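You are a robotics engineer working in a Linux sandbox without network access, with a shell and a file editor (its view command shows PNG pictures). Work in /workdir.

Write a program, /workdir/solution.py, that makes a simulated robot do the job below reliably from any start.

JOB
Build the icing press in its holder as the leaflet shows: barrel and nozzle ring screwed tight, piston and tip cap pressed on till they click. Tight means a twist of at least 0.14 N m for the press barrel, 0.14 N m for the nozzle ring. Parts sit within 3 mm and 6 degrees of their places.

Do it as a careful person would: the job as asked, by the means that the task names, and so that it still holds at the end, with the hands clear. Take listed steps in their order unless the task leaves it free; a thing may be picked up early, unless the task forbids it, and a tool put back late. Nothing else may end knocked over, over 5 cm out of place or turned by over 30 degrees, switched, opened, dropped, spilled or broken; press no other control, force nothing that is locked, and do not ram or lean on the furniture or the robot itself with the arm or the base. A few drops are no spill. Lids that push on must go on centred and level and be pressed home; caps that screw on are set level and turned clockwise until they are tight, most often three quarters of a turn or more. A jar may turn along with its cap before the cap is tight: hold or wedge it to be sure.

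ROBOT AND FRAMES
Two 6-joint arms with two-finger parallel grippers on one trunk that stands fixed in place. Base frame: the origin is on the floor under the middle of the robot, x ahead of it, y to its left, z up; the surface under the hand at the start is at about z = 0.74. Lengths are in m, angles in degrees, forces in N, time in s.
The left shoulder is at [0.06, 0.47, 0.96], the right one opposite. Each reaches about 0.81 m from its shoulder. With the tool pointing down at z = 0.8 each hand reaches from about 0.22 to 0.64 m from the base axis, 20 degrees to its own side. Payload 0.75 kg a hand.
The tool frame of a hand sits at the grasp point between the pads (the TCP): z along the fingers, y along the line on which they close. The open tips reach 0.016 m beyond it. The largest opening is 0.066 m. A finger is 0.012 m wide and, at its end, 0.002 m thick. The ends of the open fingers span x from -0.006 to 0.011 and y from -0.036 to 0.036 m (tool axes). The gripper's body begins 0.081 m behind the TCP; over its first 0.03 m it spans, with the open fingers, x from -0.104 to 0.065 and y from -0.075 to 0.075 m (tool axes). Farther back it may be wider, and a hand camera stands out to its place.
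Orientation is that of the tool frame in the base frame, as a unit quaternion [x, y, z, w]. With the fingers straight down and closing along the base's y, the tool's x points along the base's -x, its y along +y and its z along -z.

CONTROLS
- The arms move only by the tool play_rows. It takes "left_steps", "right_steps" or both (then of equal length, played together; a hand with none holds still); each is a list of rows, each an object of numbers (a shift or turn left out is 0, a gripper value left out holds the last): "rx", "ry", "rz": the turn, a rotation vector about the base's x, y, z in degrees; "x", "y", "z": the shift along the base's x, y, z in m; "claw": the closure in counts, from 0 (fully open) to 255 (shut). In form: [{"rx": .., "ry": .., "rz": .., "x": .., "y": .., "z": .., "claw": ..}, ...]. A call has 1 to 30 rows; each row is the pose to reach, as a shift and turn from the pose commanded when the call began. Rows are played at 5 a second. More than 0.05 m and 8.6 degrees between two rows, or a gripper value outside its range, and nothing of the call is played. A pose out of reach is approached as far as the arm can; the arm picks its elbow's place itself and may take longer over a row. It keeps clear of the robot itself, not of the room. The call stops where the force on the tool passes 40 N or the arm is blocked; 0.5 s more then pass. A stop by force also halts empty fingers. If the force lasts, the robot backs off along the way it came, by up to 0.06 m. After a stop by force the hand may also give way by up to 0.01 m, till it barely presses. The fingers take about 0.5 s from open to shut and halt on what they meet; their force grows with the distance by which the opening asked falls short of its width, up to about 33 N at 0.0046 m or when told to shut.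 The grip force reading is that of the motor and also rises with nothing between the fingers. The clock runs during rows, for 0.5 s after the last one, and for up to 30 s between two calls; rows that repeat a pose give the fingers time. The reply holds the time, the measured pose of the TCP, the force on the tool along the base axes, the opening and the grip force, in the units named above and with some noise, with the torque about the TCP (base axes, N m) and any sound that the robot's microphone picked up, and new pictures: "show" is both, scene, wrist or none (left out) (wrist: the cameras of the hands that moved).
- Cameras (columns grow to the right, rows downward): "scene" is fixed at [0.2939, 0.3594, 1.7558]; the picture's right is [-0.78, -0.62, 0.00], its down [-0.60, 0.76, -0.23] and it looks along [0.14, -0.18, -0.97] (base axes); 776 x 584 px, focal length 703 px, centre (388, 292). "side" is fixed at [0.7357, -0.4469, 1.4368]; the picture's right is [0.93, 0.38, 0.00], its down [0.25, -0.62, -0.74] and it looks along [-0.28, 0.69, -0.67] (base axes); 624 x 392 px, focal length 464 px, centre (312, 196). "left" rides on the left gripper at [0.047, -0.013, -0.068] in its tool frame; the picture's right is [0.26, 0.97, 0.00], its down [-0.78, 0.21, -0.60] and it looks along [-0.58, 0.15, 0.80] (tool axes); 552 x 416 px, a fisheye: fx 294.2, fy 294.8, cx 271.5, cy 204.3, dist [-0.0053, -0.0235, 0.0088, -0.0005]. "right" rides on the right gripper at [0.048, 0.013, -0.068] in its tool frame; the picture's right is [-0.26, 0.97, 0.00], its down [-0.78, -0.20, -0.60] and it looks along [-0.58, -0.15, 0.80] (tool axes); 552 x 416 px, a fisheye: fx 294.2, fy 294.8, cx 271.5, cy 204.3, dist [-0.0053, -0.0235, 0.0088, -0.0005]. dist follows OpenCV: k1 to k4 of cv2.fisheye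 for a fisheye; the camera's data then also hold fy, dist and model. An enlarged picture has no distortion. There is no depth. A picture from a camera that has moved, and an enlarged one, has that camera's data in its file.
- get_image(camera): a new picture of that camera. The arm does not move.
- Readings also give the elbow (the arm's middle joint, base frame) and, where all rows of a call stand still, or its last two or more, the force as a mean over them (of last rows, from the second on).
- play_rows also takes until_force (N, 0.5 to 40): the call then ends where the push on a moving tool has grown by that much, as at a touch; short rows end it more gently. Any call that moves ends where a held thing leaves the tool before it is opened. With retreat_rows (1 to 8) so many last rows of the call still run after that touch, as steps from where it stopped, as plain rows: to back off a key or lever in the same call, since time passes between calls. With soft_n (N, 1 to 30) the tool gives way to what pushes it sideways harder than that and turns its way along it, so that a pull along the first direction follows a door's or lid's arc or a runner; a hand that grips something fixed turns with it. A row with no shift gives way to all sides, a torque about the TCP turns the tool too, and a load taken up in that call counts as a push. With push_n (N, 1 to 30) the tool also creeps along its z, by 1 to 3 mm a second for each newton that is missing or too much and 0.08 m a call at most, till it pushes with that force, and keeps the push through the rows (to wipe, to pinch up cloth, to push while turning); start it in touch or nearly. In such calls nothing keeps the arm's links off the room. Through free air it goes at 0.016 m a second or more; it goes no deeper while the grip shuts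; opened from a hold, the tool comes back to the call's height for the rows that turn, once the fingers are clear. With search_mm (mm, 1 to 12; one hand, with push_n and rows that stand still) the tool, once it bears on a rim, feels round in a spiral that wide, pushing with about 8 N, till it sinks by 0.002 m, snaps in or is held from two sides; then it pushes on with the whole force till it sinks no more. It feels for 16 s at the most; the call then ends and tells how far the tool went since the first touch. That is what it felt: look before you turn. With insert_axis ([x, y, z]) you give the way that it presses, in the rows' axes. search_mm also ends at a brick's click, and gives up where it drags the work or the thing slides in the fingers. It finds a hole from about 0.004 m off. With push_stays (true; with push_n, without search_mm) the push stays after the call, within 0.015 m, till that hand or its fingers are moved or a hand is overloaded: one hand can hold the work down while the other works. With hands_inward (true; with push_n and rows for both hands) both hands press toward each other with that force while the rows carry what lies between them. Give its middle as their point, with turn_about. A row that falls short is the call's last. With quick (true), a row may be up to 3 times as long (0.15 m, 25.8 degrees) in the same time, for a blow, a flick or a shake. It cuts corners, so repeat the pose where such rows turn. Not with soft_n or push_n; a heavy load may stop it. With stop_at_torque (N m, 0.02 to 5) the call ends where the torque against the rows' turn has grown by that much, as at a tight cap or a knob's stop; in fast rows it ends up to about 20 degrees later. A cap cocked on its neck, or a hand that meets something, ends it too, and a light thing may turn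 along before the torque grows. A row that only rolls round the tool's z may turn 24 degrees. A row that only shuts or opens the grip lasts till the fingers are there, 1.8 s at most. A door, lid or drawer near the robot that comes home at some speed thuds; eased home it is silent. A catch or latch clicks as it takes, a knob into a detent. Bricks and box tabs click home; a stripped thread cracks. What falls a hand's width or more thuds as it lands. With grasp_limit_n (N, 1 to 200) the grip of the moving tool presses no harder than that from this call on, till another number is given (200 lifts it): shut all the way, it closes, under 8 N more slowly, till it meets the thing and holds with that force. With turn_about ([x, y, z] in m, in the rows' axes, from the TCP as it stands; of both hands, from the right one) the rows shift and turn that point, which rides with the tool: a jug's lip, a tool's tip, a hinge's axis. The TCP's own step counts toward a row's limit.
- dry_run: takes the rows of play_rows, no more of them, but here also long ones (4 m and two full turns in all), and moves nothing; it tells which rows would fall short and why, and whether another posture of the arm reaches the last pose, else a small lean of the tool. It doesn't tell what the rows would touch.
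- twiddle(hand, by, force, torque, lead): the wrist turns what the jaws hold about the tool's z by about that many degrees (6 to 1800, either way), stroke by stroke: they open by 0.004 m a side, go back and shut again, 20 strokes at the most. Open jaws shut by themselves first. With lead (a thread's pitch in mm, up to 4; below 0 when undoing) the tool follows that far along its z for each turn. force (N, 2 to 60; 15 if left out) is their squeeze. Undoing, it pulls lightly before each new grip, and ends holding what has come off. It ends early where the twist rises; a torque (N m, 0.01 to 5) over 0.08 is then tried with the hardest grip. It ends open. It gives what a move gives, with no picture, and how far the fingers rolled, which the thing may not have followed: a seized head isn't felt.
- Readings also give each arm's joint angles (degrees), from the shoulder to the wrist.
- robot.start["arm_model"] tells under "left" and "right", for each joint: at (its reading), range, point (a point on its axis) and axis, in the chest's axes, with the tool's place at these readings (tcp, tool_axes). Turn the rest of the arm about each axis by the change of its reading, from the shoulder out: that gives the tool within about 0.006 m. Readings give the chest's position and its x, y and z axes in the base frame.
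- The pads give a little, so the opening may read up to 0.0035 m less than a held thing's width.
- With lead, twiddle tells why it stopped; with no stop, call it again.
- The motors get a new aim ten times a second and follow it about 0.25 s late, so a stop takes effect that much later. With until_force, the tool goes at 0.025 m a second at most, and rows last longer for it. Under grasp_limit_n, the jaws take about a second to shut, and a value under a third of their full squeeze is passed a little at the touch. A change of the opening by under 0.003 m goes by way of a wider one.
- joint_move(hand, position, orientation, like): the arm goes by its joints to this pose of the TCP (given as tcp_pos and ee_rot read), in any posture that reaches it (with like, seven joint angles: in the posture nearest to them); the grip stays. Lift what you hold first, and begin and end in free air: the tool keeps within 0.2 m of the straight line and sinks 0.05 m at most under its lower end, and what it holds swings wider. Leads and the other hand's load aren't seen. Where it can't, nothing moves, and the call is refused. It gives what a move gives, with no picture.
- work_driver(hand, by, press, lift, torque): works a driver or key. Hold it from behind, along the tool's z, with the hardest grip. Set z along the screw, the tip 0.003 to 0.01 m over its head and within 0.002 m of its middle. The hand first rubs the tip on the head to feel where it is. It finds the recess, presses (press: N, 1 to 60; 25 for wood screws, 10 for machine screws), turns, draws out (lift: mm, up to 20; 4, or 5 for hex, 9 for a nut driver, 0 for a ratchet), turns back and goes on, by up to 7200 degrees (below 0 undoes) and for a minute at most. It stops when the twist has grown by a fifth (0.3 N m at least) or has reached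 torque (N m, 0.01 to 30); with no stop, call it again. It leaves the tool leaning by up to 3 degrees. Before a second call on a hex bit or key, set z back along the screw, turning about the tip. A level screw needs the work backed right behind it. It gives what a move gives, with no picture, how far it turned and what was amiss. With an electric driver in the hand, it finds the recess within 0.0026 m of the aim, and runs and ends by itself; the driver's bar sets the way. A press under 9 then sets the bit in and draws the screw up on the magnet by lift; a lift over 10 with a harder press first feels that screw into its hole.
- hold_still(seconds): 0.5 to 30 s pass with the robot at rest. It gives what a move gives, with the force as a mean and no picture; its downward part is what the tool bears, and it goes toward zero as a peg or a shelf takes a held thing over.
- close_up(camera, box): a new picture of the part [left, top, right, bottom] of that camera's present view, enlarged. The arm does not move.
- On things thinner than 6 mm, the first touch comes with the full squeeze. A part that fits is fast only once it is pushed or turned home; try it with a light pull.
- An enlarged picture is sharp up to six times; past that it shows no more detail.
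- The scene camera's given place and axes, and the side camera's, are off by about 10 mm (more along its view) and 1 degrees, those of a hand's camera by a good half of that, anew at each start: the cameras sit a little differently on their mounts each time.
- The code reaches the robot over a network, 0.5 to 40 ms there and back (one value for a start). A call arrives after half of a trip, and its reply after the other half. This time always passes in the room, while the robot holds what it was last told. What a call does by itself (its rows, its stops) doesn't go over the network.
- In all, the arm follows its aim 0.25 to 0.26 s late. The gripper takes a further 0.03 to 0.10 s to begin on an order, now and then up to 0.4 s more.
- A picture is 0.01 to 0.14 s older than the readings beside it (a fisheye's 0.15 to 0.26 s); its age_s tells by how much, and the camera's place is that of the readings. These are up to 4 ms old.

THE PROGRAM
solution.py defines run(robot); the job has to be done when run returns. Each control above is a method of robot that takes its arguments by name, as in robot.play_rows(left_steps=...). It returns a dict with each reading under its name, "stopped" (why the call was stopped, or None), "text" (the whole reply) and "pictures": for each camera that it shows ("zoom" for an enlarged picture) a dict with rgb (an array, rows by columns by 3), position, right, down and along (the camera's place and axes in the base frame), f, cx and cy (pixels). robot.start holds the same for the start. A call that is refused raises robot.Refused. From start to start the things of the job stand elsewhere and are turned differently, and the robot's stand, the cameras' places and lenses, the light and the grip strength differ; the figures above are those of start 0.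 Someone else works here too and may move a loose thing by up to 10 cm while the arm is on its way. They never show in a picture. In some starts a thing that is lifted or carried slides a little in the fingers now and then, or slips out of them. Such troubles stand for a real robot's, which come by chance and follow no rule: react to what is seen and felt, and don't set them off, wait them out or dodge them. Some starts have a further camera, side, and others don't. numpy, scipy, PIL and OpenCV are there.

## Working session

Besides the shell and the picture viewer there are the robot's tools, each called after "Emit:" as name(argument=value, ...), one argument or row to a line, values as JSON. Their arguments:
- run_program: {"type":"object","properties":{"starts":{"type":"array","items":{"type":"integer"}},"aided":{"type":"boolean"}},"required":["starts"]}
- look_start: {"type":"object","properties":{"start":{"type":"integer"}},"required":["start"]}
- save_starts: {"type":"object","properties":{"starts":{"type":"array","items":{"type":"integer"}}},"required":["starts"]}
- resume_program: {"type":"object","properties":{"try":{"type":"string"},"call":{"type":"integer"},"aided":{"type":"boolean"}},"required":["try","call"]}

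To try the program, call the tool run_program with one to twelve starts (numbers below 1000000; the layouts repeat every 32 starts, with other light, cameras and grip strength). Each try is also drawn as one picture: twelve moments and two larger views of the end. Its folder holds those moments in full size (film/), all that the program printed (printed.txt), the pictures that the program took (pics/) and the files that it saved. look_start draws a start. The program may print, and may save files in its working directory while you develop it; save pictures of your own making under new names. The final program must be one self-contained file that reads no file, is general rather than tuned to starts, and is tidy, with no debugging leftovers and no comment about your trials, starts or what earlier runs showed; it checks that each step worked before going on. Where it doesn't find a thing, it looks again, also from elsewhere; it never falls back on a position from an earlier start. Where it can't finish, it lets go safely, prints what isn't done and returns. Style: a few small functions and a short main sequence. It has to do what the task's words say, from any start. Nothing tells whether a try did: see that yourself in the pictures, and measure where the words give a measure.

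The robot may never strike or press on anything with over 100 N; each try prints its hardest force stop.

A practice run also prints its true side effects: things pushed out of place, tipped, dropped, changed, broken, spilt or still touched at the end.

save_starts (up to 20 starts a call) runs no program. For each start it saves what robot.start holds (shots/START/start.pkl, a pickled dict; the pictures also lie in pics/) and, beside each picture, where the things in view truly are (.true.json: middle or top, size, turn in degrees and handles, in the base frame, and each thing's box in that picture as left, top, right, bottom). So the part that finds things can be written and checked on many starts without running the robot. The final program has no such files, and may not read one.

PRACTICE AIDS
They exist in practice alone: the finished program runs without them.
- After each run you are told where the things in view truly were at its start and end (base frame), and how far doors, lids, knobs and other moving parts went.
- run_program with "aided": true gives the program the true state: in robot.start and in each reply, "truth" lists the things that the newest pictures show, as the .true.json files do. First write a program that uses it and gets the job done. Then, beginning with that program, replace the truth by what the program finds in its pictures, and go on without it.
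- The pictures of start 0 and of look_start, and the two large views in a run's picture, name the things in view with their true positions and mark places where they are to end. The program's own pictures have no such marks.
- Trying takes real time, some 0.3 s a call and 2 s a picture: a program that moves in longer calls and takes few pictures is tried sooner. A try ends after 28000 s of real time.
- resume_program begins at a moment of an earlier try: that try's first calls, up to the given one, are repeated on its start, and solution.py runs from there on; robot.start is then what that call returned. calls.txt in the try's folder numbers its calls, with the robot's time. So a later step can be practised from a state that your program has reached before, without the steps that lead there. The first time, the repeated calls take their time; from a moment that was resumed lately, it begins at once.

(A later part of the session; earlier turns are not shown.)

```bash
cd /workdir && cat src/f_plan.py src/g_survey.py
```

```text
# ---------------------------------------------------------------- choosing grasps and ways

TILTS = np.array([0, 12, 18, 24, 29, 34, 44, 50, -12, -18, -24, -29, -34]) * DEG
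TURNS = np.arange(24) * 15 * DEG
PALM = np.array([[-30, -77, -111, 45, 77, -81], [35, -33, -111, 74, 33, -64], [-106, -50, -160, 0, 50, -95],
                 [-48, -48, -245, 48, 48, -111]]) * MM
FOREARM = np.array([[-50, -50, -50, 50, 50, 330]]) * MM
BASE_PLATE = np.array([(0.19, y, 0.8) for y in np.arange(-0.6, 0.6, 0.02)])
SPARE, RISE = 16 * MM, 55 * MM


def grasp(part, tilt, turn):
    """The tool's pose in the frame of the part that it holds."""
    nip = TIP + [3.6 * MM * np.clip(tilt / (25 * DEG), -1, 1), 0, 0]
    return pose((0, 0, part.grip + 1.5 * MM * abs(np.sin(tilt))), (0, 0, turn)) @ pitched(np.pi - tilt) @ pose(-nip)


def obstacles(bench, but, also=()):
    things = [shrunk(thing, 2, (1, 0.75, 0.5)) for thing in [*bench.known(), *also] if thing not in but]
    clutter = [shrunk(thing, 1, np.linspace(0.05, 1, 9)) for thing in bench.clutter if thing.home is not None]
    points = np.vstack([BASE_PLATE, *things, *clutter])
    return points[np.unique(np.rint(points / (8 * MM)), axis=0, return_index=True)[1]]


def shrunk(thing, axis, shares):
    """Points all over a thing: its edges, scaled along one axis by each share."""
    points = np.vstack([solid.corner[::2] for solid in thing.solids])
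    return apply(thing.T, np.vstack([points * np.where(np.arange(3) == axis, share, 1) for share in shares]))


def gap(boxes, points):
    """The least distance between boxes (rows of two opposite corners) and points."""
    beyond = np.maximum(boxes[:, None, :3] - points, points - boxes[:, None, 3:])
    return (norm(beyond.clip(0), axis=-1) + beyond.max(-1).clip(None, 0)).min(initial=1)


def room(arm, q, width, points, load=()):
    """How far the arm, and the points of a load in its hand, stay from the points and from the table."""
    T, fore = arm.true_pose(q), links(arm.shoulder + arm.error[8:11], q + arm.error[:6])[1]
    near = apply(inv(T), points[norm(points - apply(T, (0, 0, -0.1)), axis=1) < 0.25])
    beside = np.c_[near[:, 0], abs(near[:, 1]) - width / 2, near[:, 2]]
    gaps = [gap(PALM, near),
            *(solid.heights(beside).max(1).min(initial=1) + 4 * MM for solid in FINGERS[1] + KNUCKLES[1]),
            gap(FOREARM, apply(inv(fore), points[points[:, 2] > TABLE + 0.06])),
            np.minimum(PALM[:, :3] * T[2, :3], PALM[:, 3:] * T[2, :3]).sum(1).min() + T[2, 3] - TABLE + 5 * MM]
    if len(load):
        gaps += [gap(np.r_[load.min(0), load.max(0)][None], near), apply(T, load)[:, 2].min() - TABLE]
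    return min(gaps)


def strain(arm, T, width, points, rise):
    """What speaks against working with the tool at this pose and up to rise above it; over 100 rules it out."""
    low, high = arm.joints_for(T), arm.joints_for(up(rise) @ T)
    margin = min((np.minimum(low, high) - LOWEST).min(), (HIGHEST - np.maximum(low, high)).min()) / DEG
    if margin < 0 or abs(high - low).max() > 60 * DEG:
        return 1000 + norm(T[:3, 3] - HAND * T[:3, 2] - arm.shoulder) / MM - margin
    free = room(arm, low, width, points) / MM
    return (8 * np.exp(-margin / 5) + 12 * np.exp((20 * DEG - min(low[2], high[2], low[4])) / (12 * DEG))
            + 150 * np.exp(-max(free, -5) / 5) + 60 * (free < 5) + abs(low[3]) + 0.5 * abs(low[5]))


def strains(arm, part, where, points, rise):
    """Strain for each tilt and turn of the grasp on a part that stands at this pose."""
    width = min(part.width + SPARE, OPEN)
    return np.array([[strain(arm, where @ grasp(part, tilt, turn), width, points, rise) + 3 * abs(tilt)
                      for turn in TURNS] for tilt in TILTS])


def best_grasp(part, taking, leaving):
    """Strain, tilt and turn of the best grasp, from the strains at both ends of a carry."""
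    half_turned = np.roll(leaving, len(TURNS) // 2, 1)
    leaving = np.minimum(leaving, half_turned) if part.name == "head" else leaving.min(1, keepdims=True)
    i, j = np.unravel_index((taking + leaving).argmin(), taking.shape)
    return (taking + leaving)[i, j], TILTS[i], TURNS[j]


def free_spots(points, thing):
    """A few places between the arms where there is room to put the thing down."""
    grid = np.array([(x, y, TABLE) for x in np.arange(0.25, 0.53, 0.02) for y in np.arange(-0.2, 0.21, 0.02)])
    free = norm(grid[:, None, :2] - points[:, :2], axis=-1).min(1) - max(solid.radius for solid in thing.solids)
    worth, spots = 2 * np.minimum(free, 0.06) - np.hypot(grid[:, 0] - 0.06, abs(grid[:, 1]) + 0.47), []
    for i in np.argsort(-worth):
        if free[i] > 0.015 and len(spots) < 6 and all(norm(grid[i] - spot) > 0.07 for spot in spots):
            spots.append(grid[i])
    return spots


def plan_carry(bench, thing, seat, rise):
    """Arm, grasp and goal of the next carry: the seat if one arm can do it all, else a spot for taking it anew."""
    part, points = PARTS[thing.name], obstacles(bench, [thing])
    taking = {arm: strains(arm, part, thing.T, points, RISE) for arm in bench.arms}
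    leaving = {arm: strains(arm, part, seat, points, rise) for arm in bench.arms}
    plans = [(*best_grasp(part, taking[arm], leaving[arm]), arm, None) for arm in bench.arms]
    first, second = (min(bench.arms, key=lambda arm: table[arm].min()) for table in (taking, leaving))
    if min(plan[0] for plan in plans) > 30:
        for spot in free_spots(points, thing):
            there = {arm: strains(arm, part, pose(spot), points, RISE) for arm in {first, second}}
            for k in range(len(TURNS) // 2 if thing.name == "head" else 1):
                cost, tilt, turn = best_grasp(part, taking[first], np.roll(there[first], -k, 1))
                cost += 15 + best_grasp(part, np.roll(there[second], -k, 1), leaving[second])[0]
                plans.append((cost, tilt, turn, first, pose(spot, (0, 0, TURNS[k]))))
    cost, tilt, turn, arm, spot = min(plans, key=lambda plan: plan[0])
    if cost > 250:
        raise Setback(f"no arm can bring the {thing.name} to its place")
    return arm, grasp(part, tilt, turn), spot


def foreseen(bench, thing):
    """The obstacles as they will be when it is this part's turn."""
    built = {"holder": bench.holder}
    for part in itertools.takewhile(lambda part: part.name != thing.name, PARTS.values()):
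        built[part.name] = Frame(up(part.seat), built[part.base], SOLIDS[part.name])
    return obstacles(bench, [thing] + [bench.things[name] for name in built], built.values())


def plan_clearing(bench, thing):
    """Arm, grasp and goal for moving a part early if the growing press would get in the way of taking it, else None."""
    part, now, later, plans = PARTS[thing.name], obstacles(bench, [thing]), foreseen(bench, thing), []

    def in_its_turn(where):
        return min(strains(arm, part, where, later, RISE).min() for arm in bench.arms)

    limit = min(in_its_turn(thing.T) - 10, 130)
    for arm, spot in itertools.product(bench.arms, map(pose, free_spots(now, thing)) if limit > 40 else ()):
        cost, tilt, turn = best_grasp(part, strains(arm, part, thing.T, now, RISE), strains(arm, part, spot, now, RISE))
        if cost < limit and in_its_turn(spot) < 25:
            plans.append((cost, arm, grasp(part, tilt, turn), spot))
    return min(plans, key=lambda plan: plan[0])[1:] if plans else None


def best_heading(bench, arm, thing, goal, rise):
    """The turn about the upright at which the held thing is best brought to the goal."""
    points, width = obstacles(bench, [thing]), min(PARTS[thing.name].width + SPARE, OPEN)
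    turns = map(yawed, (0, np.pi) if thing.name == "head" else TURNS)
    return min(turns, key=lambda turn: strain(arm, goal @ turn @ inv(thing.local), width, points, rise))


def pinch(part, tilt, turn):
    """The tool's pose in the frame of a fallen part, which may be taken from any side."""
    return pose((0, 0, part.grip), (0, 0, turn)) @ pitched(np.pi - tilt) @ pose([0, 0, 4 * MM] - TIP)


def best_pinch(arm, part, where, tilt, turns, points):
    """Strain and turn of the best pinch with this tilt on a part that lies at this pose."""
    width, options = min(part.width + SPARE, OPEN), [(1000, 0)]
    for turn in turns:
        T = where @ pinch(part, tilt, turn)
        lowest = apply(T, TIP)[2] - abs(T[2, :2]) @ (5 * MM, width / 2)
        if T[2, 2] < -0.3 and abs(T[2, 1]) < 0.55 and lowest > TABLE + MM:
            options.append((strain(arm, T, width, points, RISE) + 20 * abs(T[2, 1]) + 10 * T[2, 0] ** 2, turn))
    return min(options)


def turn_goals(bench, thing, points):
    """Poses for putting a fallen part down, nearer to upright or just handier, with the strain still to come."""
    part, goals = FALLEN[thing.name], []
    now = 1 + abs(np.cos(part.tilts[1:]) - thing.T[2, 2]).argmin()
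    for spot, turn, stage in itertools.product(free_spots(points, thing), TURNS[::2], (now - 1, now)):
        goal, later = pose(spot) @ resting(thing, turn, part.tilts[stage]), 0
        if stage:
            tilt = part.tilts[stage - 1:stage + 1].mean()
            later = min(best_pinch(arm, part, goal, sign * tilt, (0, np.pi), points)[0]
                        for arm in bench.arms for sign in (1, -1))
        goals.append((45 * stage + later, goal))
    return sorted(goals, key=lambda goal: goal[0])


def plan_turn(bench, thing):
    """Arm, grasp and goal of the next carry of a fallen part. The fingers may close on it somewhat askew."""
    part, points, best, plan = FALLEN[thing.name], obstacles(bench, [thing]), 400, None
    goals, nip = turn_goals(bench, thing, points), apply(thing.T, (0, 0, part.grip))
    skews = sorted(range(-part.skew, part.skew + 1, 15), key=abs)
    for skew, arm, tilt in itertools.product(skews, bench.arms, np.arange(-180, 180, 4) * DEG):
        where = pose(nip, (0, 0, skew * DEG)) @ pose(-nip) @ thing.T
        taking, turn = best_pinch(arm, part, where, tilt, (0, np.pi) if thing.name == "head" else TURNS, points)
        for later, goal in goals:
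            if abs(skew) + taking + later < best:
                leaving, spin = best_pinch(arm, part, goal, tilt, (0, np.pi), points)
                if abs(skew) + taking + leaving + later < best:
                    best, hold = abs(skew) + taking + leaving + later, inv(thing.T) @ where @ pinch(part, tilt, turn)
                    plan = arm, hold, goal @ pinch(part, tilt, spin) @ squared(inv(hold), part.grip)
    if not plan:
        raise Setback(f"no arm can take the {thing.name} as it lies")
    return plan


def plan_strokes(bench, thing):
    """Arm, tilt, first heading and sweep of the clockwise strokes that turn a thing most easily."""
    part, points, plans = PARTS[thing.name], obstacles(bench, [thing]), []
    for arm in bench.arms:
        for tilt, row in zip(TILTS, strains(arm, part, pose(thing.place), points, RISE)):
            for first in np.flatnonzero(row < 60):
                costs = row[first - np.arange(len(row))]
                for count in range(2, np.r_[costs < 60, False].argmin()):
                    cost = np.mean(costs[:count + 1] ** 2) ** 0.5 + 100 / count + 15 * abs(tilt)
                    plans.append((cost, arm, tilt, TURNS[first], TURNS[count]))
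    if not plans:
        raise Setback(f"no arm can turn the {thing.name}")
    return min(plans, key=lambda plan: plan[0])[1:]


def travel(bench, arm, goal):
    """Takes the tool up, across and down to a pose, high enough to clear everything."""
    held, q = bench.held(arm), arm.joints_for(goal)
    if abs(q - q.clip(LOWEST, HIGHEST)).max() > 15 * DEG:
        raise Setback(f"the {arm.side} arm cannot get there")
    points, load = obstacles(bench, held), apply(inv(arm.tool.T), corners(held[0])) if held else TIP[None]

    def above(T, height):
        return arm.joints_for(up(height - T[2, 3]) @ T).clip(LOWEST, HIGHEST)

    def merit(height):
        way = np.linspace(above(arm.tool.T, height), above(goal, height), 20)
        return min(0.035, *(room(arm, q, arm.width, points, load) for q in way)) - 0.02 * height

    lowest = max(arm.tool.place[2], goal[2, 3])
    height = max(np.arange(lowest, max(1.12, lowest + 0.01), 0.03), key=merit)
    arm.glide([above(arm.tool.T, z) for z in np.linspace(arm.tool.place[2], height, 4)[1:]]
              + [above(goal, z) for z in np.linspace(height, goal[2, 3], 4)])


def park(bench, arm, outward=15 * DEG):
    if norm(arm.tool.place - parked(arm, outward)[:3, 3]) > 0.06:
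        travel(bench, arm, parked(arm, outward))


def stand_off(bench, arm, T, target):
    """This pose of the tool, drawn back and lifted over the parts if its camera would look past the target."""
    def aside(T):
        return unit(apply(inv(T @ arm.camera.local), target))[1] < -np.sin(27 * DEG)

    if aside(T):
        lowest = min(apply(T, point)[2] for point in [TIP] + [thing.local[:3, 3] for thing in bench.held(arm)])
        T = up(max(TABLE + 0.125 - lowest, 0)) @ T
    back = pose(-0.01 * unit((T @ arm.camera.local)[:3, 2] * [1, 1, 0]))
    while aside(T) and strain(arm, back @ T, 0, BASE_PLATE, 0) < 100:
        T = back @ T
    return T


# ---------------------------------------------------------------- finding things

# In the order of searching: tint, fineness of the outline (mm), the turns to try (degrees), and the stretch of x.
SOUGHT = {"leaflet": ("white", 8, range(-40, 41, 4), (0.6, 1.0)), "biscuit tin": ("white", 6, [0], (0.3, 0.9)),
          "cake tin": ("dark", 5, [0], (0.3, 0.9)), "holder": ("grey", 3.5, range(0, 180, 6), None),
          "head": ("white", 3, range(0, 180, 8), None), "barrel": ("teal", 2, [0], None),
          "plunger": ("teal", 2, [0], None), "ring": ("white", 1.5, [0], None), "piston": ("white", 1.5, [0], None),
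          "seal": ("red", 1.5, [0], None), "cap": ("yellow", 1.5, [0], None), "nozzle": ("grey", 1.5, [0], None)}
FAINT = {"cake tin": 0.34, "biscuit tin": 0.5, "plunger": 0.53}


def table_grid(step, xs=(0.2, 0.8), ys=(-0.45, 0.68)):
    xs, ys = (np.arange(low + step / 2, high, step) for low, high in (xs, ys))
    return np.array([(x, y, TABLE) for x in xs for y in ys])


def tints(view):
    """Where the picture has each of the things' colours, judged against the table's grey."""
    pixels, lab = view.project(table_grid(0.02, (0.28, 0.66), (-0.25, 0.55))), cv2.GaussianBlur(view.lab, (0, 0), 0.8)
    columns, rows = pixels[view.shows(pixels)].astype(int).T
    grey = np.median(lab[rows, columns], 0)
    light, red, yellow = np.moveaxis((lab - grey) / (grey[0] + 16), -1, 0)
    masks = {"white": (light > 0.45) & (yellow < 0.4), "dark": light < -0.15, "teal": red < -0.15, "red": red > 0.35,
             "yellow": yellow > 0.4, "grey": light < 0.3}
    return {tint: cv2.dilate(mask.astype(np.uint8), np.ones((7, 7))) for tint, mask in masks.items()}


def blot(mask, view, points, margin):
    """Clears from the mask what these points cover, and a margin (m) round it."""
    hull = cv2.convexHull(view.project(points).clip(-3000, 3000).astype(np.int32))
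    cv2.fillConvexPoly(mask, hull, 0)
    cv2.polylines(mask, [hull], True, 0, 1 + int(2 * margin * view.scale(points).mean()))


def turned_all_ways(thing, tilts, step):
    return [resting(thing, turn * DEG, tilt) for tilt in tilts
            for turn in (range(0, 360, step) if np.sin(tilt) > 0.1 else SOUGHT[thing.name][2])]


def postures(thing):
    """Lists of the ways in which a thing may rest: upright, and fallen over if it is a part that has gone astray."""
    groups = [[0], FALLEN[thing.name].tilts[1:]] if thing.name in FALLEN and thing.home is not None else [[0]]
    return [turned_all_ways(thing, tilts, 6) for tilts in groups]


def strayed(thing, T):
    """How far this pose is from where the thing last rested."""
    return 0 if thing.home is None else norm(middle(thing, T) - middle(thing, thing.home))


def candidates(view, thing, tint, free):
    """Where a thing was, then where its outline matches the picture best, if that place is free and has its tint."""
    _, grain, _, xs = SOUGHT[thing.name]
    step = np.clip(3 * grain * MM * (view.camera.place[2] - TABLE) / HEIGHT[thing.name], 0.03, 0.15)
    places, near, cover = table_grid(step, xs, (-0.6, 0.85)) if xs else table_grid(step), tint * free, 0.55
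    if thing.home is not None:
        yield thing.T
    for ways in postures(thing):
        starts = [pose(place) @ way for place in places for way in ways]
        matches, found = slide_body(view, thing, starts, 0.7 * step, grain * MM, near), []
        for score, T in sorted(matches, key=lambda match: -match[0] / (0.4 + strayed(thing, match[1]))):
            if len(found) < 5 and score > 0.09 and all(norm(middle(thing, T) - other) > 0.02 for other in found):
                around = np.ones_like(free)
                blot(around, view, corners(thing, T), 0)
                if cv2.mean(tint * free, 1 - around)[0] > cover:
                    found.append(middle(thing, T))
                    yield T
        reach = HEIGHT[thing.name] * view.scale(places).max()
        near, cover = free * (cv2.distanceTransform(1 - near, cv2.DIST_L2, 3) < reach), 0.15


def confirm(bench, camera, view, thing, T):
    """Fits a thing to a closer picture of this place, in its other postures too if need be. Over 1: it is there."""
    grain, in_the_way = SOUGHT[thing.name][1], [other for other in bench.known() if other.rides_on(thing)]
    in_the_way += [piece for arm in bench.arms if arm.side == camera for piece in arm.hand]
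    closer = view if thing in bench.clutter else bench.close_up(camera, view, corners(thing, T), 10 * MM)
    reaches = np.geomspace(4 * grain, grain if thing in bench.clutter else 2, 4)

    def match(guess):
        thing.put(guess)
        lean = 0.5 if thing.stands else 2
        fit([closer], [thing], {thing: doubt((4 * grain, 4 * grain, 12), (lean, lean, 5), guess)}, in_the_way, reaches)
        levelled = pose(view.on_level(view.project(thing.place), guess[2, 3]) - thing.place) @ thing.T
        return thing.seen, thing.in_sight, levelled

    results, ways = [match(T)], postures(thing)
    if thing.seen < 0.75 and len(ways) > 1:
        guesses = [pose((*middle(thing, T)[:2], TABLE)) @ way for way in ways[0] + ways[1]]
        results += [match(guess) for _, guess in slide_body(closer, thing, guesses, 12 * MM, grain * MM / 2)[:5]]
    favoured = results[0] if strayed(thing, T) < 0.02 else None
    thing.seen, thing.in_sight, T = max(results, key=lambda one: (one[0] - 0.4 + 0.15 * (one is favoured)) * one[1])
    thing.put(upright(T) if T[2, 2] > 0.7 else T)
    return max(result[0] for result in results) / FAINT.get(thing.name, 0.6) - 0.4 * strayed(thing, T)


def spot(bench, camera, view, sought, rigour):
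    """Finds what it can of the sought things in a camera's view, and gives the rest."""
    masks, free, missed = tints(view), np.ones(view.size[::-1], np.uint8), []
    for arm in bench.arms:
        if arm.side == camera:
            for piece in arm.hand:
                blot(free, view, corners(piece), MM)
        else:
            _, fore, tool = links(arm.shoulder, arm.q)
            chain = [arm.shoulder - [0, 0, 0.2], arm.shoulder, fore[:3, 3], apply(fore, (0, 0, FORE)), tool[:3, 3]]
            for limb in itertools.pairwise(chain):
                blot(free, view, np.array(limb), 0.04)
            blot(free, view, apply(tool, [TIP, *itertools.product((-0.1, 0.07), (-0.07, 0.07), (-0.08, -0.16))]), 0.01)
    for thing in bench.known() + bench.clutter:
        if thing.home is not None and not any(thing.rides_on(other) for other in sought):
            blot(free, view, corners(thing), 5 * MM)
    for thing in sorted(sought, key=lambda thing: list(SOUGHT).index(thing.name)):
        results = [(rigour, thing.T)]
        for T in candidates(view, thing, masks[SOUGHT[thing.name][0]], free):
            results.append((confirm(bench, camera, view, thing, T), thing.T))
            if results[-1][0] > (rigour if strayed(thing, thing.T) < 0.02 else 1.25):
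                break
        match, thing.local = max(results, key=lambda result: result[0])
        if match > rigour:
            thing.home = thing.T
            there = [corners(other) for other in [thing, *bench.known()] if other.rides_on(thing)]
            blot(free, view, np.vstack(there), 5 * MM)
        else:
            missed.append(thing)
    return missed


def lookouts(arm, target):
    """A few poses from which the hand's camera overlooks this place."""
    way = target - arm.shoulder
    bearing, distance = np.arctan2(way[1], way[0]), norm(way[:2])
    stances = (0, 0.22, 1.02, 0, 0), (-14, 0.16, 0.98, 40, 0), (14, 0.2, 0.97, -45, 15)
    return [facing(arm, bearing + swing * DEG, np.clip(distance - short, 0.25, 0.5), height, turn * DEG, tilt * DEG)
            for swing, short, height, turn, tilt in stances]


def search(bench, needed, sought, rigour):
    """Looks for the sought things from ever other places while a needed one is missing, and gives those not found.

    An arm that has not yet looked over the table does so too, to learn its errors before it goes near anything.
    """
    for camera, outward in itertools.product(bench.cameras, (15 * DEG, -60 * DEG)):
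        if needed & set(sought):
            for arm in bench.arms:
                park(bench, arm, outward)
            sought = spot(bench, camera, bench.overview(camera), sought, rigour)
    for arm in bench.arms:
        park(bench, arm)
    for arm in bench.arms[::-1]:
        if bench.known() and (needed & set(sought) or not arm.error.any()):
            for lookout in lookouts(arm, np.mean([thing.place for thing in bench.known() for _ in thing.solids], 0)):
                arm.glide([arm.joints_for(lookout)])
                sought = spot(bench, arm.side, bench.look(arm, bench.known()[0])[0], sought, rigour)
            park(bench, arm)
    return sought


def search_press(bench, thing):
    """Looks from all round for a lost part on the holder and on the press. Tells whether it is there."""
    holder, others, views, hands = bench.holder, [other for other in bench.known() if other is not thing], [], []
    for arm in bench.arms:
        arm.open(OPEN)
        for lookout in lookouts(arm, holder.place):
            arm.glide([arm.joints_for(lookout)])
            views += bench.look(arm, holder)
            views[-2].camera = views[-1].camera = Frame(inv(holder.T) @ arm.camera.T, holder)
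            hands += [Frame(piece.T, None, piece.solids) for piece in arm.hand]
        park(bench, arm)
    places = itertools.product((-0.06, 0, 0.06), (-0.03, 0.03), (0.03, 0.09, 0.15))
    ways = turned_all_ways(thing, [0, 20 * DEG, 40 * DEG, *FALLEN[thing.name].tilts[1:]], 20)
    starts, found = [holder.T @ pose(place) @ way for place in places for way in ways], []
    for _, T in slide_in_space(views[::2], thing, starts, 0.031, others)[:40]:
        twin = Frame(T, None, thing.solids)
        fit(views, [twin], {twin: doubt(6, 15)}, others + hands, (8, 6, 4, 3, 2, 1.2))
        buried = np.all([hidden(corners(twin), view.camera.place, others) for view in views], 0).mean()
        if twin.seen > 0.61 and twin.in_sight > 150 and buried < 0.25:
            found.append(twin)
    if found:
        twin = max(found, key=lambda twin: (twin.seen - 0.4) * twin.in_sight)
        thing.put(twin.T, holder)
        thing.seen = twin.seen
    return bool(found)


def survey(bench, needed):
    """Finds all that is loose on the table anew. For a needed thing a faint match has to do, a few times at most."""
    sought = [thing for thing in bench.things.values() if not thing.parent]
    sought += [thing for thing in bench.clutter if thing.home is None]
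    sought = search(bench, set(needed), sought, 1)
    for thing in needed:
        in_doubt = thing in sought or not thing.parent and norm(thing.place - bench.holder.place) < 0.11
        if thing.fell and in_doubt and search_press(bench, thing):
            sought = [other for other in sought if other is not thing]
    if set(needed) & set(sought) and bench.guesses < 3:
        bench.guesses += 1
        sought = search(bench, set(needed), sought, 0.75)
    if set(needed) & set(sought):
        raise Setback("not found: " + ", ".join(thing.name for thing in needed if thing in sought))
```

```bash
cd /workdir && cat src/h_steps.py
```

```text
# ---------------------------------------------------------------- handling

THREAD, PITCH = 6 * MM, 3 * MM
TIGHT, SNUG, PRESS = 0.36, 0.22, 15
NUDGES = round_axis(0.55 * MM * np.sqrt(np.arange(-1, 11).clip(0)), 0, 2.4 * np.arange(12))
WIGGLE = (0, -1, -2, -1, 0, 1, 2, 1)


def slide_to(arm, goal, step=8 * MM, within=1.2 * MM):
    """Takes the tool straight up or down to the pose, in short corrected steps."""
    height = arm.tool.place[2] - goal[2, 3]
    for rest in np.linspace(height, 0, 2 + int(abs(height) / step))[1:]:
        arm.settle(arm.leaned(up(rest) @ goal), within, 4)


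def behold(bench, arm, thing, *bases):
    """Looks at a thing and at what it goes on, and a little round about if they are not just where they should be."""
    if thing.parent is arm.tool and arm.width < 2 * MM:
        raise Setback(f"the {thing.name} has slipped out")
    views = bench.look(arm, thing, *bases)
    needed = [thing] + [bench.holder] * (bool(bases) and bench.holder.in_sight > 100)
    if any(body.seen < 0.55 for body in needed):
        for body in needed:
            if body.seen < 0.55 and not body.parent:
                for _, T in slide_body(views[0], body, [body.T], 25 * MM, 1.5 * MM, None, arm.hand):
                    refit(views, body, T, bench.leeway(body), bench.known() + arm.hand)
        views = bench.look(arm, thing, *bases)
    fallen = not thing.parent and (thing.fell or not thing.stands)
    if fallen and thing.name in ("head", "piston", "ring", "cap") and reverse(views, thing, bench.known() + arm.hand):
        raise Setback(f"the {thing.name} lies the other way round")
    for body in needed:
        if body.seen < (0.45 if body.parent or body is bench.holder else 0.33):
            raise Setback(f"the {body.name} is not where it should be")


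def headroom(bench, thing, T):
    """How far the fingertips have to rise from this pose to be over the thing and all that stands with it."""
    there = [other for other in bench.things.values() if norm((other.place - thing.place)[:2]) < 15 * MM]
    return max(corners(other)[:, 2].max() for other in there) - apply(T, TIP)[2] + 5 * MM * abs(T[2, 0])


def approach(bench, arm, thing, hold):
    """Brings the open fingers over a thing and looks at it; hold gives the tool's pose from where the thing is seen."""
    for other in bench.arms:
        if other is not arm:
            park(bench, other)
    arm.point, over = TIP, headroom(bench, thing, hold())
    arm.open(handle(thing).width + SPARE)
    travel(bench, arm, stand_off(bench, arm, up(over + 45 * MM) @ hold(), thing.place))
    behold(bench, arm, thing)
    travel(bench, arm, up(over + 18 * MM) @ hold())
    arm.settle(up(over + 15 * MM) @ hold(), 2 * MM)
    behold(bench, arm, thing)


def grip(arm, thing, goal, force):
    """Shuts the fingers on a thing at this pose, and anew a little higher if they have caught a wider rim."""
    width = handle(thing).width
    for lift in (0, 1.2 * MM, 2.4 * MM):
        arm.settle(up(lift) @ goal, 0.7 * MM)
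        arm.rest(255, rows=4, grasp_limit_n=force)
        if arm.width < (width - 4.5 * MM if thing.stands else 2 * MM):
            break
        if arm.width < width + 3 * MM or not thing.stands:
            return
        arm.open(width + SPARE)
    raise Setback(f"the fingers have not got the {thing.name}")


def take(bench, arm, thing, hold):
    """Picks a thing up; a round one that stands is taken from the planned side, however it is seen to be turned."""
    planned = pose(-thing.place) @ thing.T

    def goal():
        return (pose(thing.place) @ planned if thing.stands and thing.name != "head" else thing.T) @ hold

    approach(bench, arm, thing, goal)
    slide_to(arm, up(2 * MM) @ goal())
    grip(arm, thing, goal(), 20)
    thing.home = thing.home if thing.parent else thing.T
    bench.pick(arm, thing)
    slide_to(arm, up(30 * MM) @ arm.tool.T, 16 * MM, 3 * MM)
    if thing.stands:
        behold(bench, arm, thing)


def lower(arm, goal, part, rest, force):
    """Lets the held part down toward the tool's goal. If it catches above rest, it is wiggled under a growing push."""
    centre, push, phase = apply(goal, arm.point), 0.0, 0
    height = -arm.miss(goal)[0][2]
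    while (push < (force if height > rest or force > PRESS else 1) and height > -6 * MM and phase < 60
           and not arm.clicked):
        wiggle = (1.5 if part.name == "head" and height < 28 * MM else 12) * DEG
        turned = up(height) @ pose(centre, (0, 0, wiggle * WIGGLE[phase % len(WIGGLE)])) @ pose(-centre) @ goal
        arm.bear(turned if arm.reaches(turned) else goal, (2 if push > 0.4 else 3) * MM, push)
        before, height = height, -arm.miss(goal)[0][2]
        if before - height > 0.7 * MM:
            push /= 2
        else:
            push, phase = 0.5 + 1.125 * push, phase + (height > rest)


def bring(bench, arm, thing, seat, entry):
    """Lines the held thing up over its seat, just above where it enters, and lets it down, anew if it catches."""
    heading = best_heading(bench, arm, thing, upright(seat.T), max(entry + 25 * MM, RISE))
    fastening, arm.clicked = PARTS[thing.name].fastening, False
    rest, force = {None: (1.6 * MM, 7), "screw": (THREAD + 1.8 * MM, 7), "press": (3 * MM, PRESS + 3)}[fastening]

    def goal(height):
        arm.point = thing.local[:3, 3]
        return arm.leaned(up(height) @ upright(seat.T) @ heading @ inv(thing.local))

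    travel(bench, arm, stand_off(bench, arm, goal(entry + 25 * MM), seat.place))
    behold(bench, arm, thing, seat.parent)
    travel(bench, arm, goal(entry + 14 * MM))
    for count, nudge in enumerate(NUDGES):
        arm.settle(goal(entry + 6 * MM), 1.5 * MM)
        behold(bench, arm, thing, seat.parent)
        arm.settle(pose(nudge) @ goal(entry + 2 * MM))
        lower(arm, pose(nudge) @ goal(0), PARTS[thing.name], rest, force + count / 2)
        arm.relax()
        if not arm.clicked:
            behold(bench, arm, thing)
        entry = max(thing.place[2] - seat.place[2], 0)
        if arm.clicked if fastening == "press" else entry < rest + 0.25 * MM * count:
            return
    raise Setback(f"the {thing.name} does not go home")


def let_go(bench, arm, thing):
    arm.point = TIP
    arm.open(arm.width + SPARE)
    slide_to(arm, up(headroom(bench, thing, arm.tool.T) + 15 * MM) @ arm.tool.T, within=2 * MM)
    behold(bench, arm, thing)


def sits(thing, above=1.8 * MM, askew=5 * DEG):
    """Whether a part was last seen on its seat, no more than so far above it and askew."""
    part = PARTS[thing.name]
    return bool(thing.parent and thing.parent.name == part.base and norm(thing.local[:2, 3]) < 5 * MM
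                and -3 * MM < thing.local[2, 3] - part.seat < above and thing.T[2, 2] > np.cos(askew))


def fetch(bench, part):
    """Brings a part onto its seat, by way of the table if need be."""
    thing, base = bench.things[part.name], bench.things[part.base]
    seat = Frame(up(part.seat), base)
    built = [other for other in bench.known() if other.parent and other is not thing]
    entry = max([5 * MM] + [other.place[2] + HEIGHT[other.name] - seat.place[2] for other in built])
    for _ in range(6):
        if thing.stands:
            arm, hold, place = plan_carry(bench, thing, upright(seat.T), max(entry + 25 * MM, RISE))
        else:
            arm, hold, place = plan_turn(bench, thing)
        take(bench, arm, thing, hold)
        if place is None:
            bring(bench, arm, thing, seat, entry)
            bench.release(thing, base)
            if part.fastening == "press":
                bench.tick_off(thing)
            return let_go(bench, arm, thing)
        put_down(bench, arm, thing, place)


def put_down(bench, arm, thing, place):
    """Sets the held thing down on the table; if that is upright, turned as suits the arm."""
    arm.point, arm.clicked = TIP, False
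    if place[2, 2] > np.cos(2 * DEG):
        place = place @ best_heading(bench, arm, thing, place, RISE)
    travel(bench, arm, up(25 * MM) @ place @ inv(thing.local))
    bench.look(arm, thing)
    slide_to(arm, up(8 * MM) @ place @ inv(thing.local), within=2 * MM)
    lower(arm, place @ inv(thing.local), PARTS[thing.name], 1.5 * MM, 3)
    arm.relax()
    bench.release(thing, None)
    thing.home = thing.T
    let_go(bench, arm, thing)


def stroke(arm, start, axis, sweep):
    """Turns the tool clockwise round an upright axis, bearing lightly on the work. Tells whether that is tight."""
    turn, snug, tight = 0.0, 0, 0
    arm.point = apply(inv(start), (*axis[:2], apply(start, TIP)[2]))
    while turn < sweep:
        turn = min(turn + (1 if tight else 12 if turn and arm.twisting() < 0.15 else 3.5) * DEG, sweep)
        goal = pose(axis, (0, 0, -turn)) @ pose(-axis) @ start
        goal[2, 3] = arm.tool.place[2] - 0.3 * MM
        arm.glide([arm.joints_for(goal)], arm.push_for([0, 0, -4]))
        shift, lean = arm.miss(goal)
        arm.correct(shift * [1, 1, 0], lean * [1, 1, 0])
        snug, tight = (snug + 1) * (arm.twisting() > SNUG), (tight + 1) * (arm.twisting() > TIGHT)
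        if tight > 1 or snug > 11 or arm.twisting() > 1.5 * TIGHT:
            return True
    return False


def screw(bench, part):
    """Turns a part that sits on its thread, stroke by stroke, till it is down and tight."""
    thing, tight = bench.things[part.name], 0
    arm, tilt, first, sweep = plan_strokes(bench, thing)

    def axis():
        return thing.place + (bench.holder.place - thing.place) * [0.5, 0.5, 0]

    def hold(turn=first):
        return pose(axis()) @ grasp(part, tilt, turn)

    approach(bench, arm, thing, hold)
    slide_to(arm, up(2 * MM) @ hold())
    for _ in range(2 + int(1000 * DEG / sweep)):
        grip(arm, thing, hold(), 30)
        tight = min(tight + 1, 3) * stroke(arm, hold(), axis(), sweep)
        arm.relax()
        arm.open(part.width + SPARE)
        thing.local[2, 3] = max(thing.local[2, 3] - PITCH * sweep / (2 * np.pi), part.seat)
        behold(bench, arm, thing)
        if tight and sits(thing, (0.8 + 0.5 * tight) * MM):
            bench.tick_off(thing)
            return let_go(bench, arm, thing)
        back = (twist(hold() @ inv(arm.tool.T))[5] + 5 * DEG) % (2 * np.pi)
        for turn in np.linspace(first - back, first, 2 + int(back * (0.5 + 10 * abs(tilt))))[1:]:
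            arm.settle(hold(turn), 2 * MM, 2)
    raise Setback(f"the {part.name} does not get tight")


def withdraw(bench, arm):
    """Puts back what the hand still holds, and takes it clear. A part lost over the press may have fallen onto it."""
    arm.relax()
    for thing in bench.held(arm) if arm.width > 2 * MM else ():
        with contextlib.suppress(Setback):
            put_down(bench, arm, thing, thing.home)
    for thing in bench.held(arm):
        base = bench.things[PARTS[thing.name].base]
        if norm((thing.place - base.place)[:2]) < 25 * MM and base.rides_on(bench.holder):
            thing.put(base.T @ up(PARTS[thing.name].seat + 2 * MM), base)
            thing.seen = 1
        else:
            bench.lose(thing)
    arm.open(arm.width + SPARE)
    park(bench, arm)
    arm.reset_aim(arm.joints_for(parked(arm)))


def retreat(bench):
    """Withdraws both arms, anew if one is stopped on its way."""
    for arm in bench.arms:
        for _ in range(4):
            with contextlib.suppress(Setback, bench.robot.Refused):
                withdraw(bench, arm)
                break


def inspect(bench, thing):
    """Looks from close by at a part on the press, and gives the arm that did so and its pose for gripping that part."""
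    part, points = PARTS[thing.name], obstacles(bench, [thing])
    arm, hold = min(((arm, grasp(part, tilt, turn)) for arm in bench.arms for tilt in TILTS for turn in TURNS),
                    key=lambda one: strain(one[0], pose(thing.place) @ one[1], part.width + SPARE, points, RISE))
    approach(bench, arm, thing, lambda: pose(thing.place) @ hold)
    return arm, hold


def make_room(bench, thing):
    """Finds loose things anew that were missed in passing, and moves later parts that the press would shut in."""
    missed = [other for other in bench.known() if not other.parent and other.in_sight > 60 and other.seen < 0.2]
    if missed:
        survey(bench, missed)
    for other in bench.known():
        waiting = not other.parent and other not in (thing, bench.holder) and other.stands
        if waiting and (plan := plan_clearing(bench, other)):
            arm, hold, place = plan
            take(bench, arm, other, hold)
            put_down(bench, arm, other, place)


def attempt(bench, part):
    thing = bench.things[part.name]
    if thing.parent:
        inspect(bench, thing)
    make_room(bench, thing)
    leeway = (THREAD + 5 * MM, 15 * DEG) if part.fastening == "screw" else ()
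    if part.fastening == "press" or not sits(thing, *leeway):
        fetch(bench, part)
    if part.fastening == "screw" and sits(thing, *leeway):
        screw(bench, part)
    elif not part.fastening and sits(thing):
        bench.tick_off(thing)


def mount(bench, part):
    """Does one step of the leaflet, starting it afresh after a setback."""
    thing = bench.things[part.name]
    for _ in range(10):
        try:
            attempt(bench, part)
        except Setback as setback:
            print(f"{setback}; trying again")
            retreat(bench)
            if thing.parent and thing.seen < 0.45 and thing not in bench.done:
                bench.lose(thing)
            survey(bench, [thing, bench.holder])
        if thing in bench.done:
            return
    raise Setback(f"the {part.name} could not be fitted")


def centre(bench):
    """Nudges the finished press back to the middle of its holder if the work has pushed it aside."""
    ring, head = bench.things["ring"], bench.things["head"]
    arm, hold = inspect(bench, ring)
    for allowed in np.array([1.4, 1.5, 1.7, 2, 2.7]) * MM:
        behold(bench, arm, ring, head)
        aside = (head.place - bench.holder.place) * [1, 1, 0]
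        if norm(aside) < allowed:
            return
        slide_to(arm, up(2 * MM) @ pose(ring.place) @ hold)
        grip(arm, ring, pose(ring.place) @ hold, 20)
        arm.settle(pose(-aside) @ arm.tool.T, tries=4)
        arm.relax()
        let_go(bench, arm, ring)
    raise Setback("the press sits off the middle of its holder")


def get_ready(bench):
    for arm in bench.arms:
        views = [View(bench.robot.start["pictures"][arm.side], arm.camera)]
        for outward in (-25 * DEG, 15 * DEG):
            arm.reset_aim(arm.joints_for(parked(arm, outward)))
            views.append(bench.picture(arm.side, arm.camera))
        find_mount(arm, views)
    survey(bench, bench.things.values())


def run(robot):
    bench, to_do = Bench(robot), [*PARTS, "final check"]
    try:
        get_ready(bench)
        for part in PARTS.values():
            mount(bench, part)
            print(f"{to_do.pop(0)}: fitted")
        centre(bench)
        print("the press is built")
    except (Setback, robot.Refused) as trouble:
        print(f"{trouble}; not done: {', '.join(to_do)}")
    retreat(bench)
```

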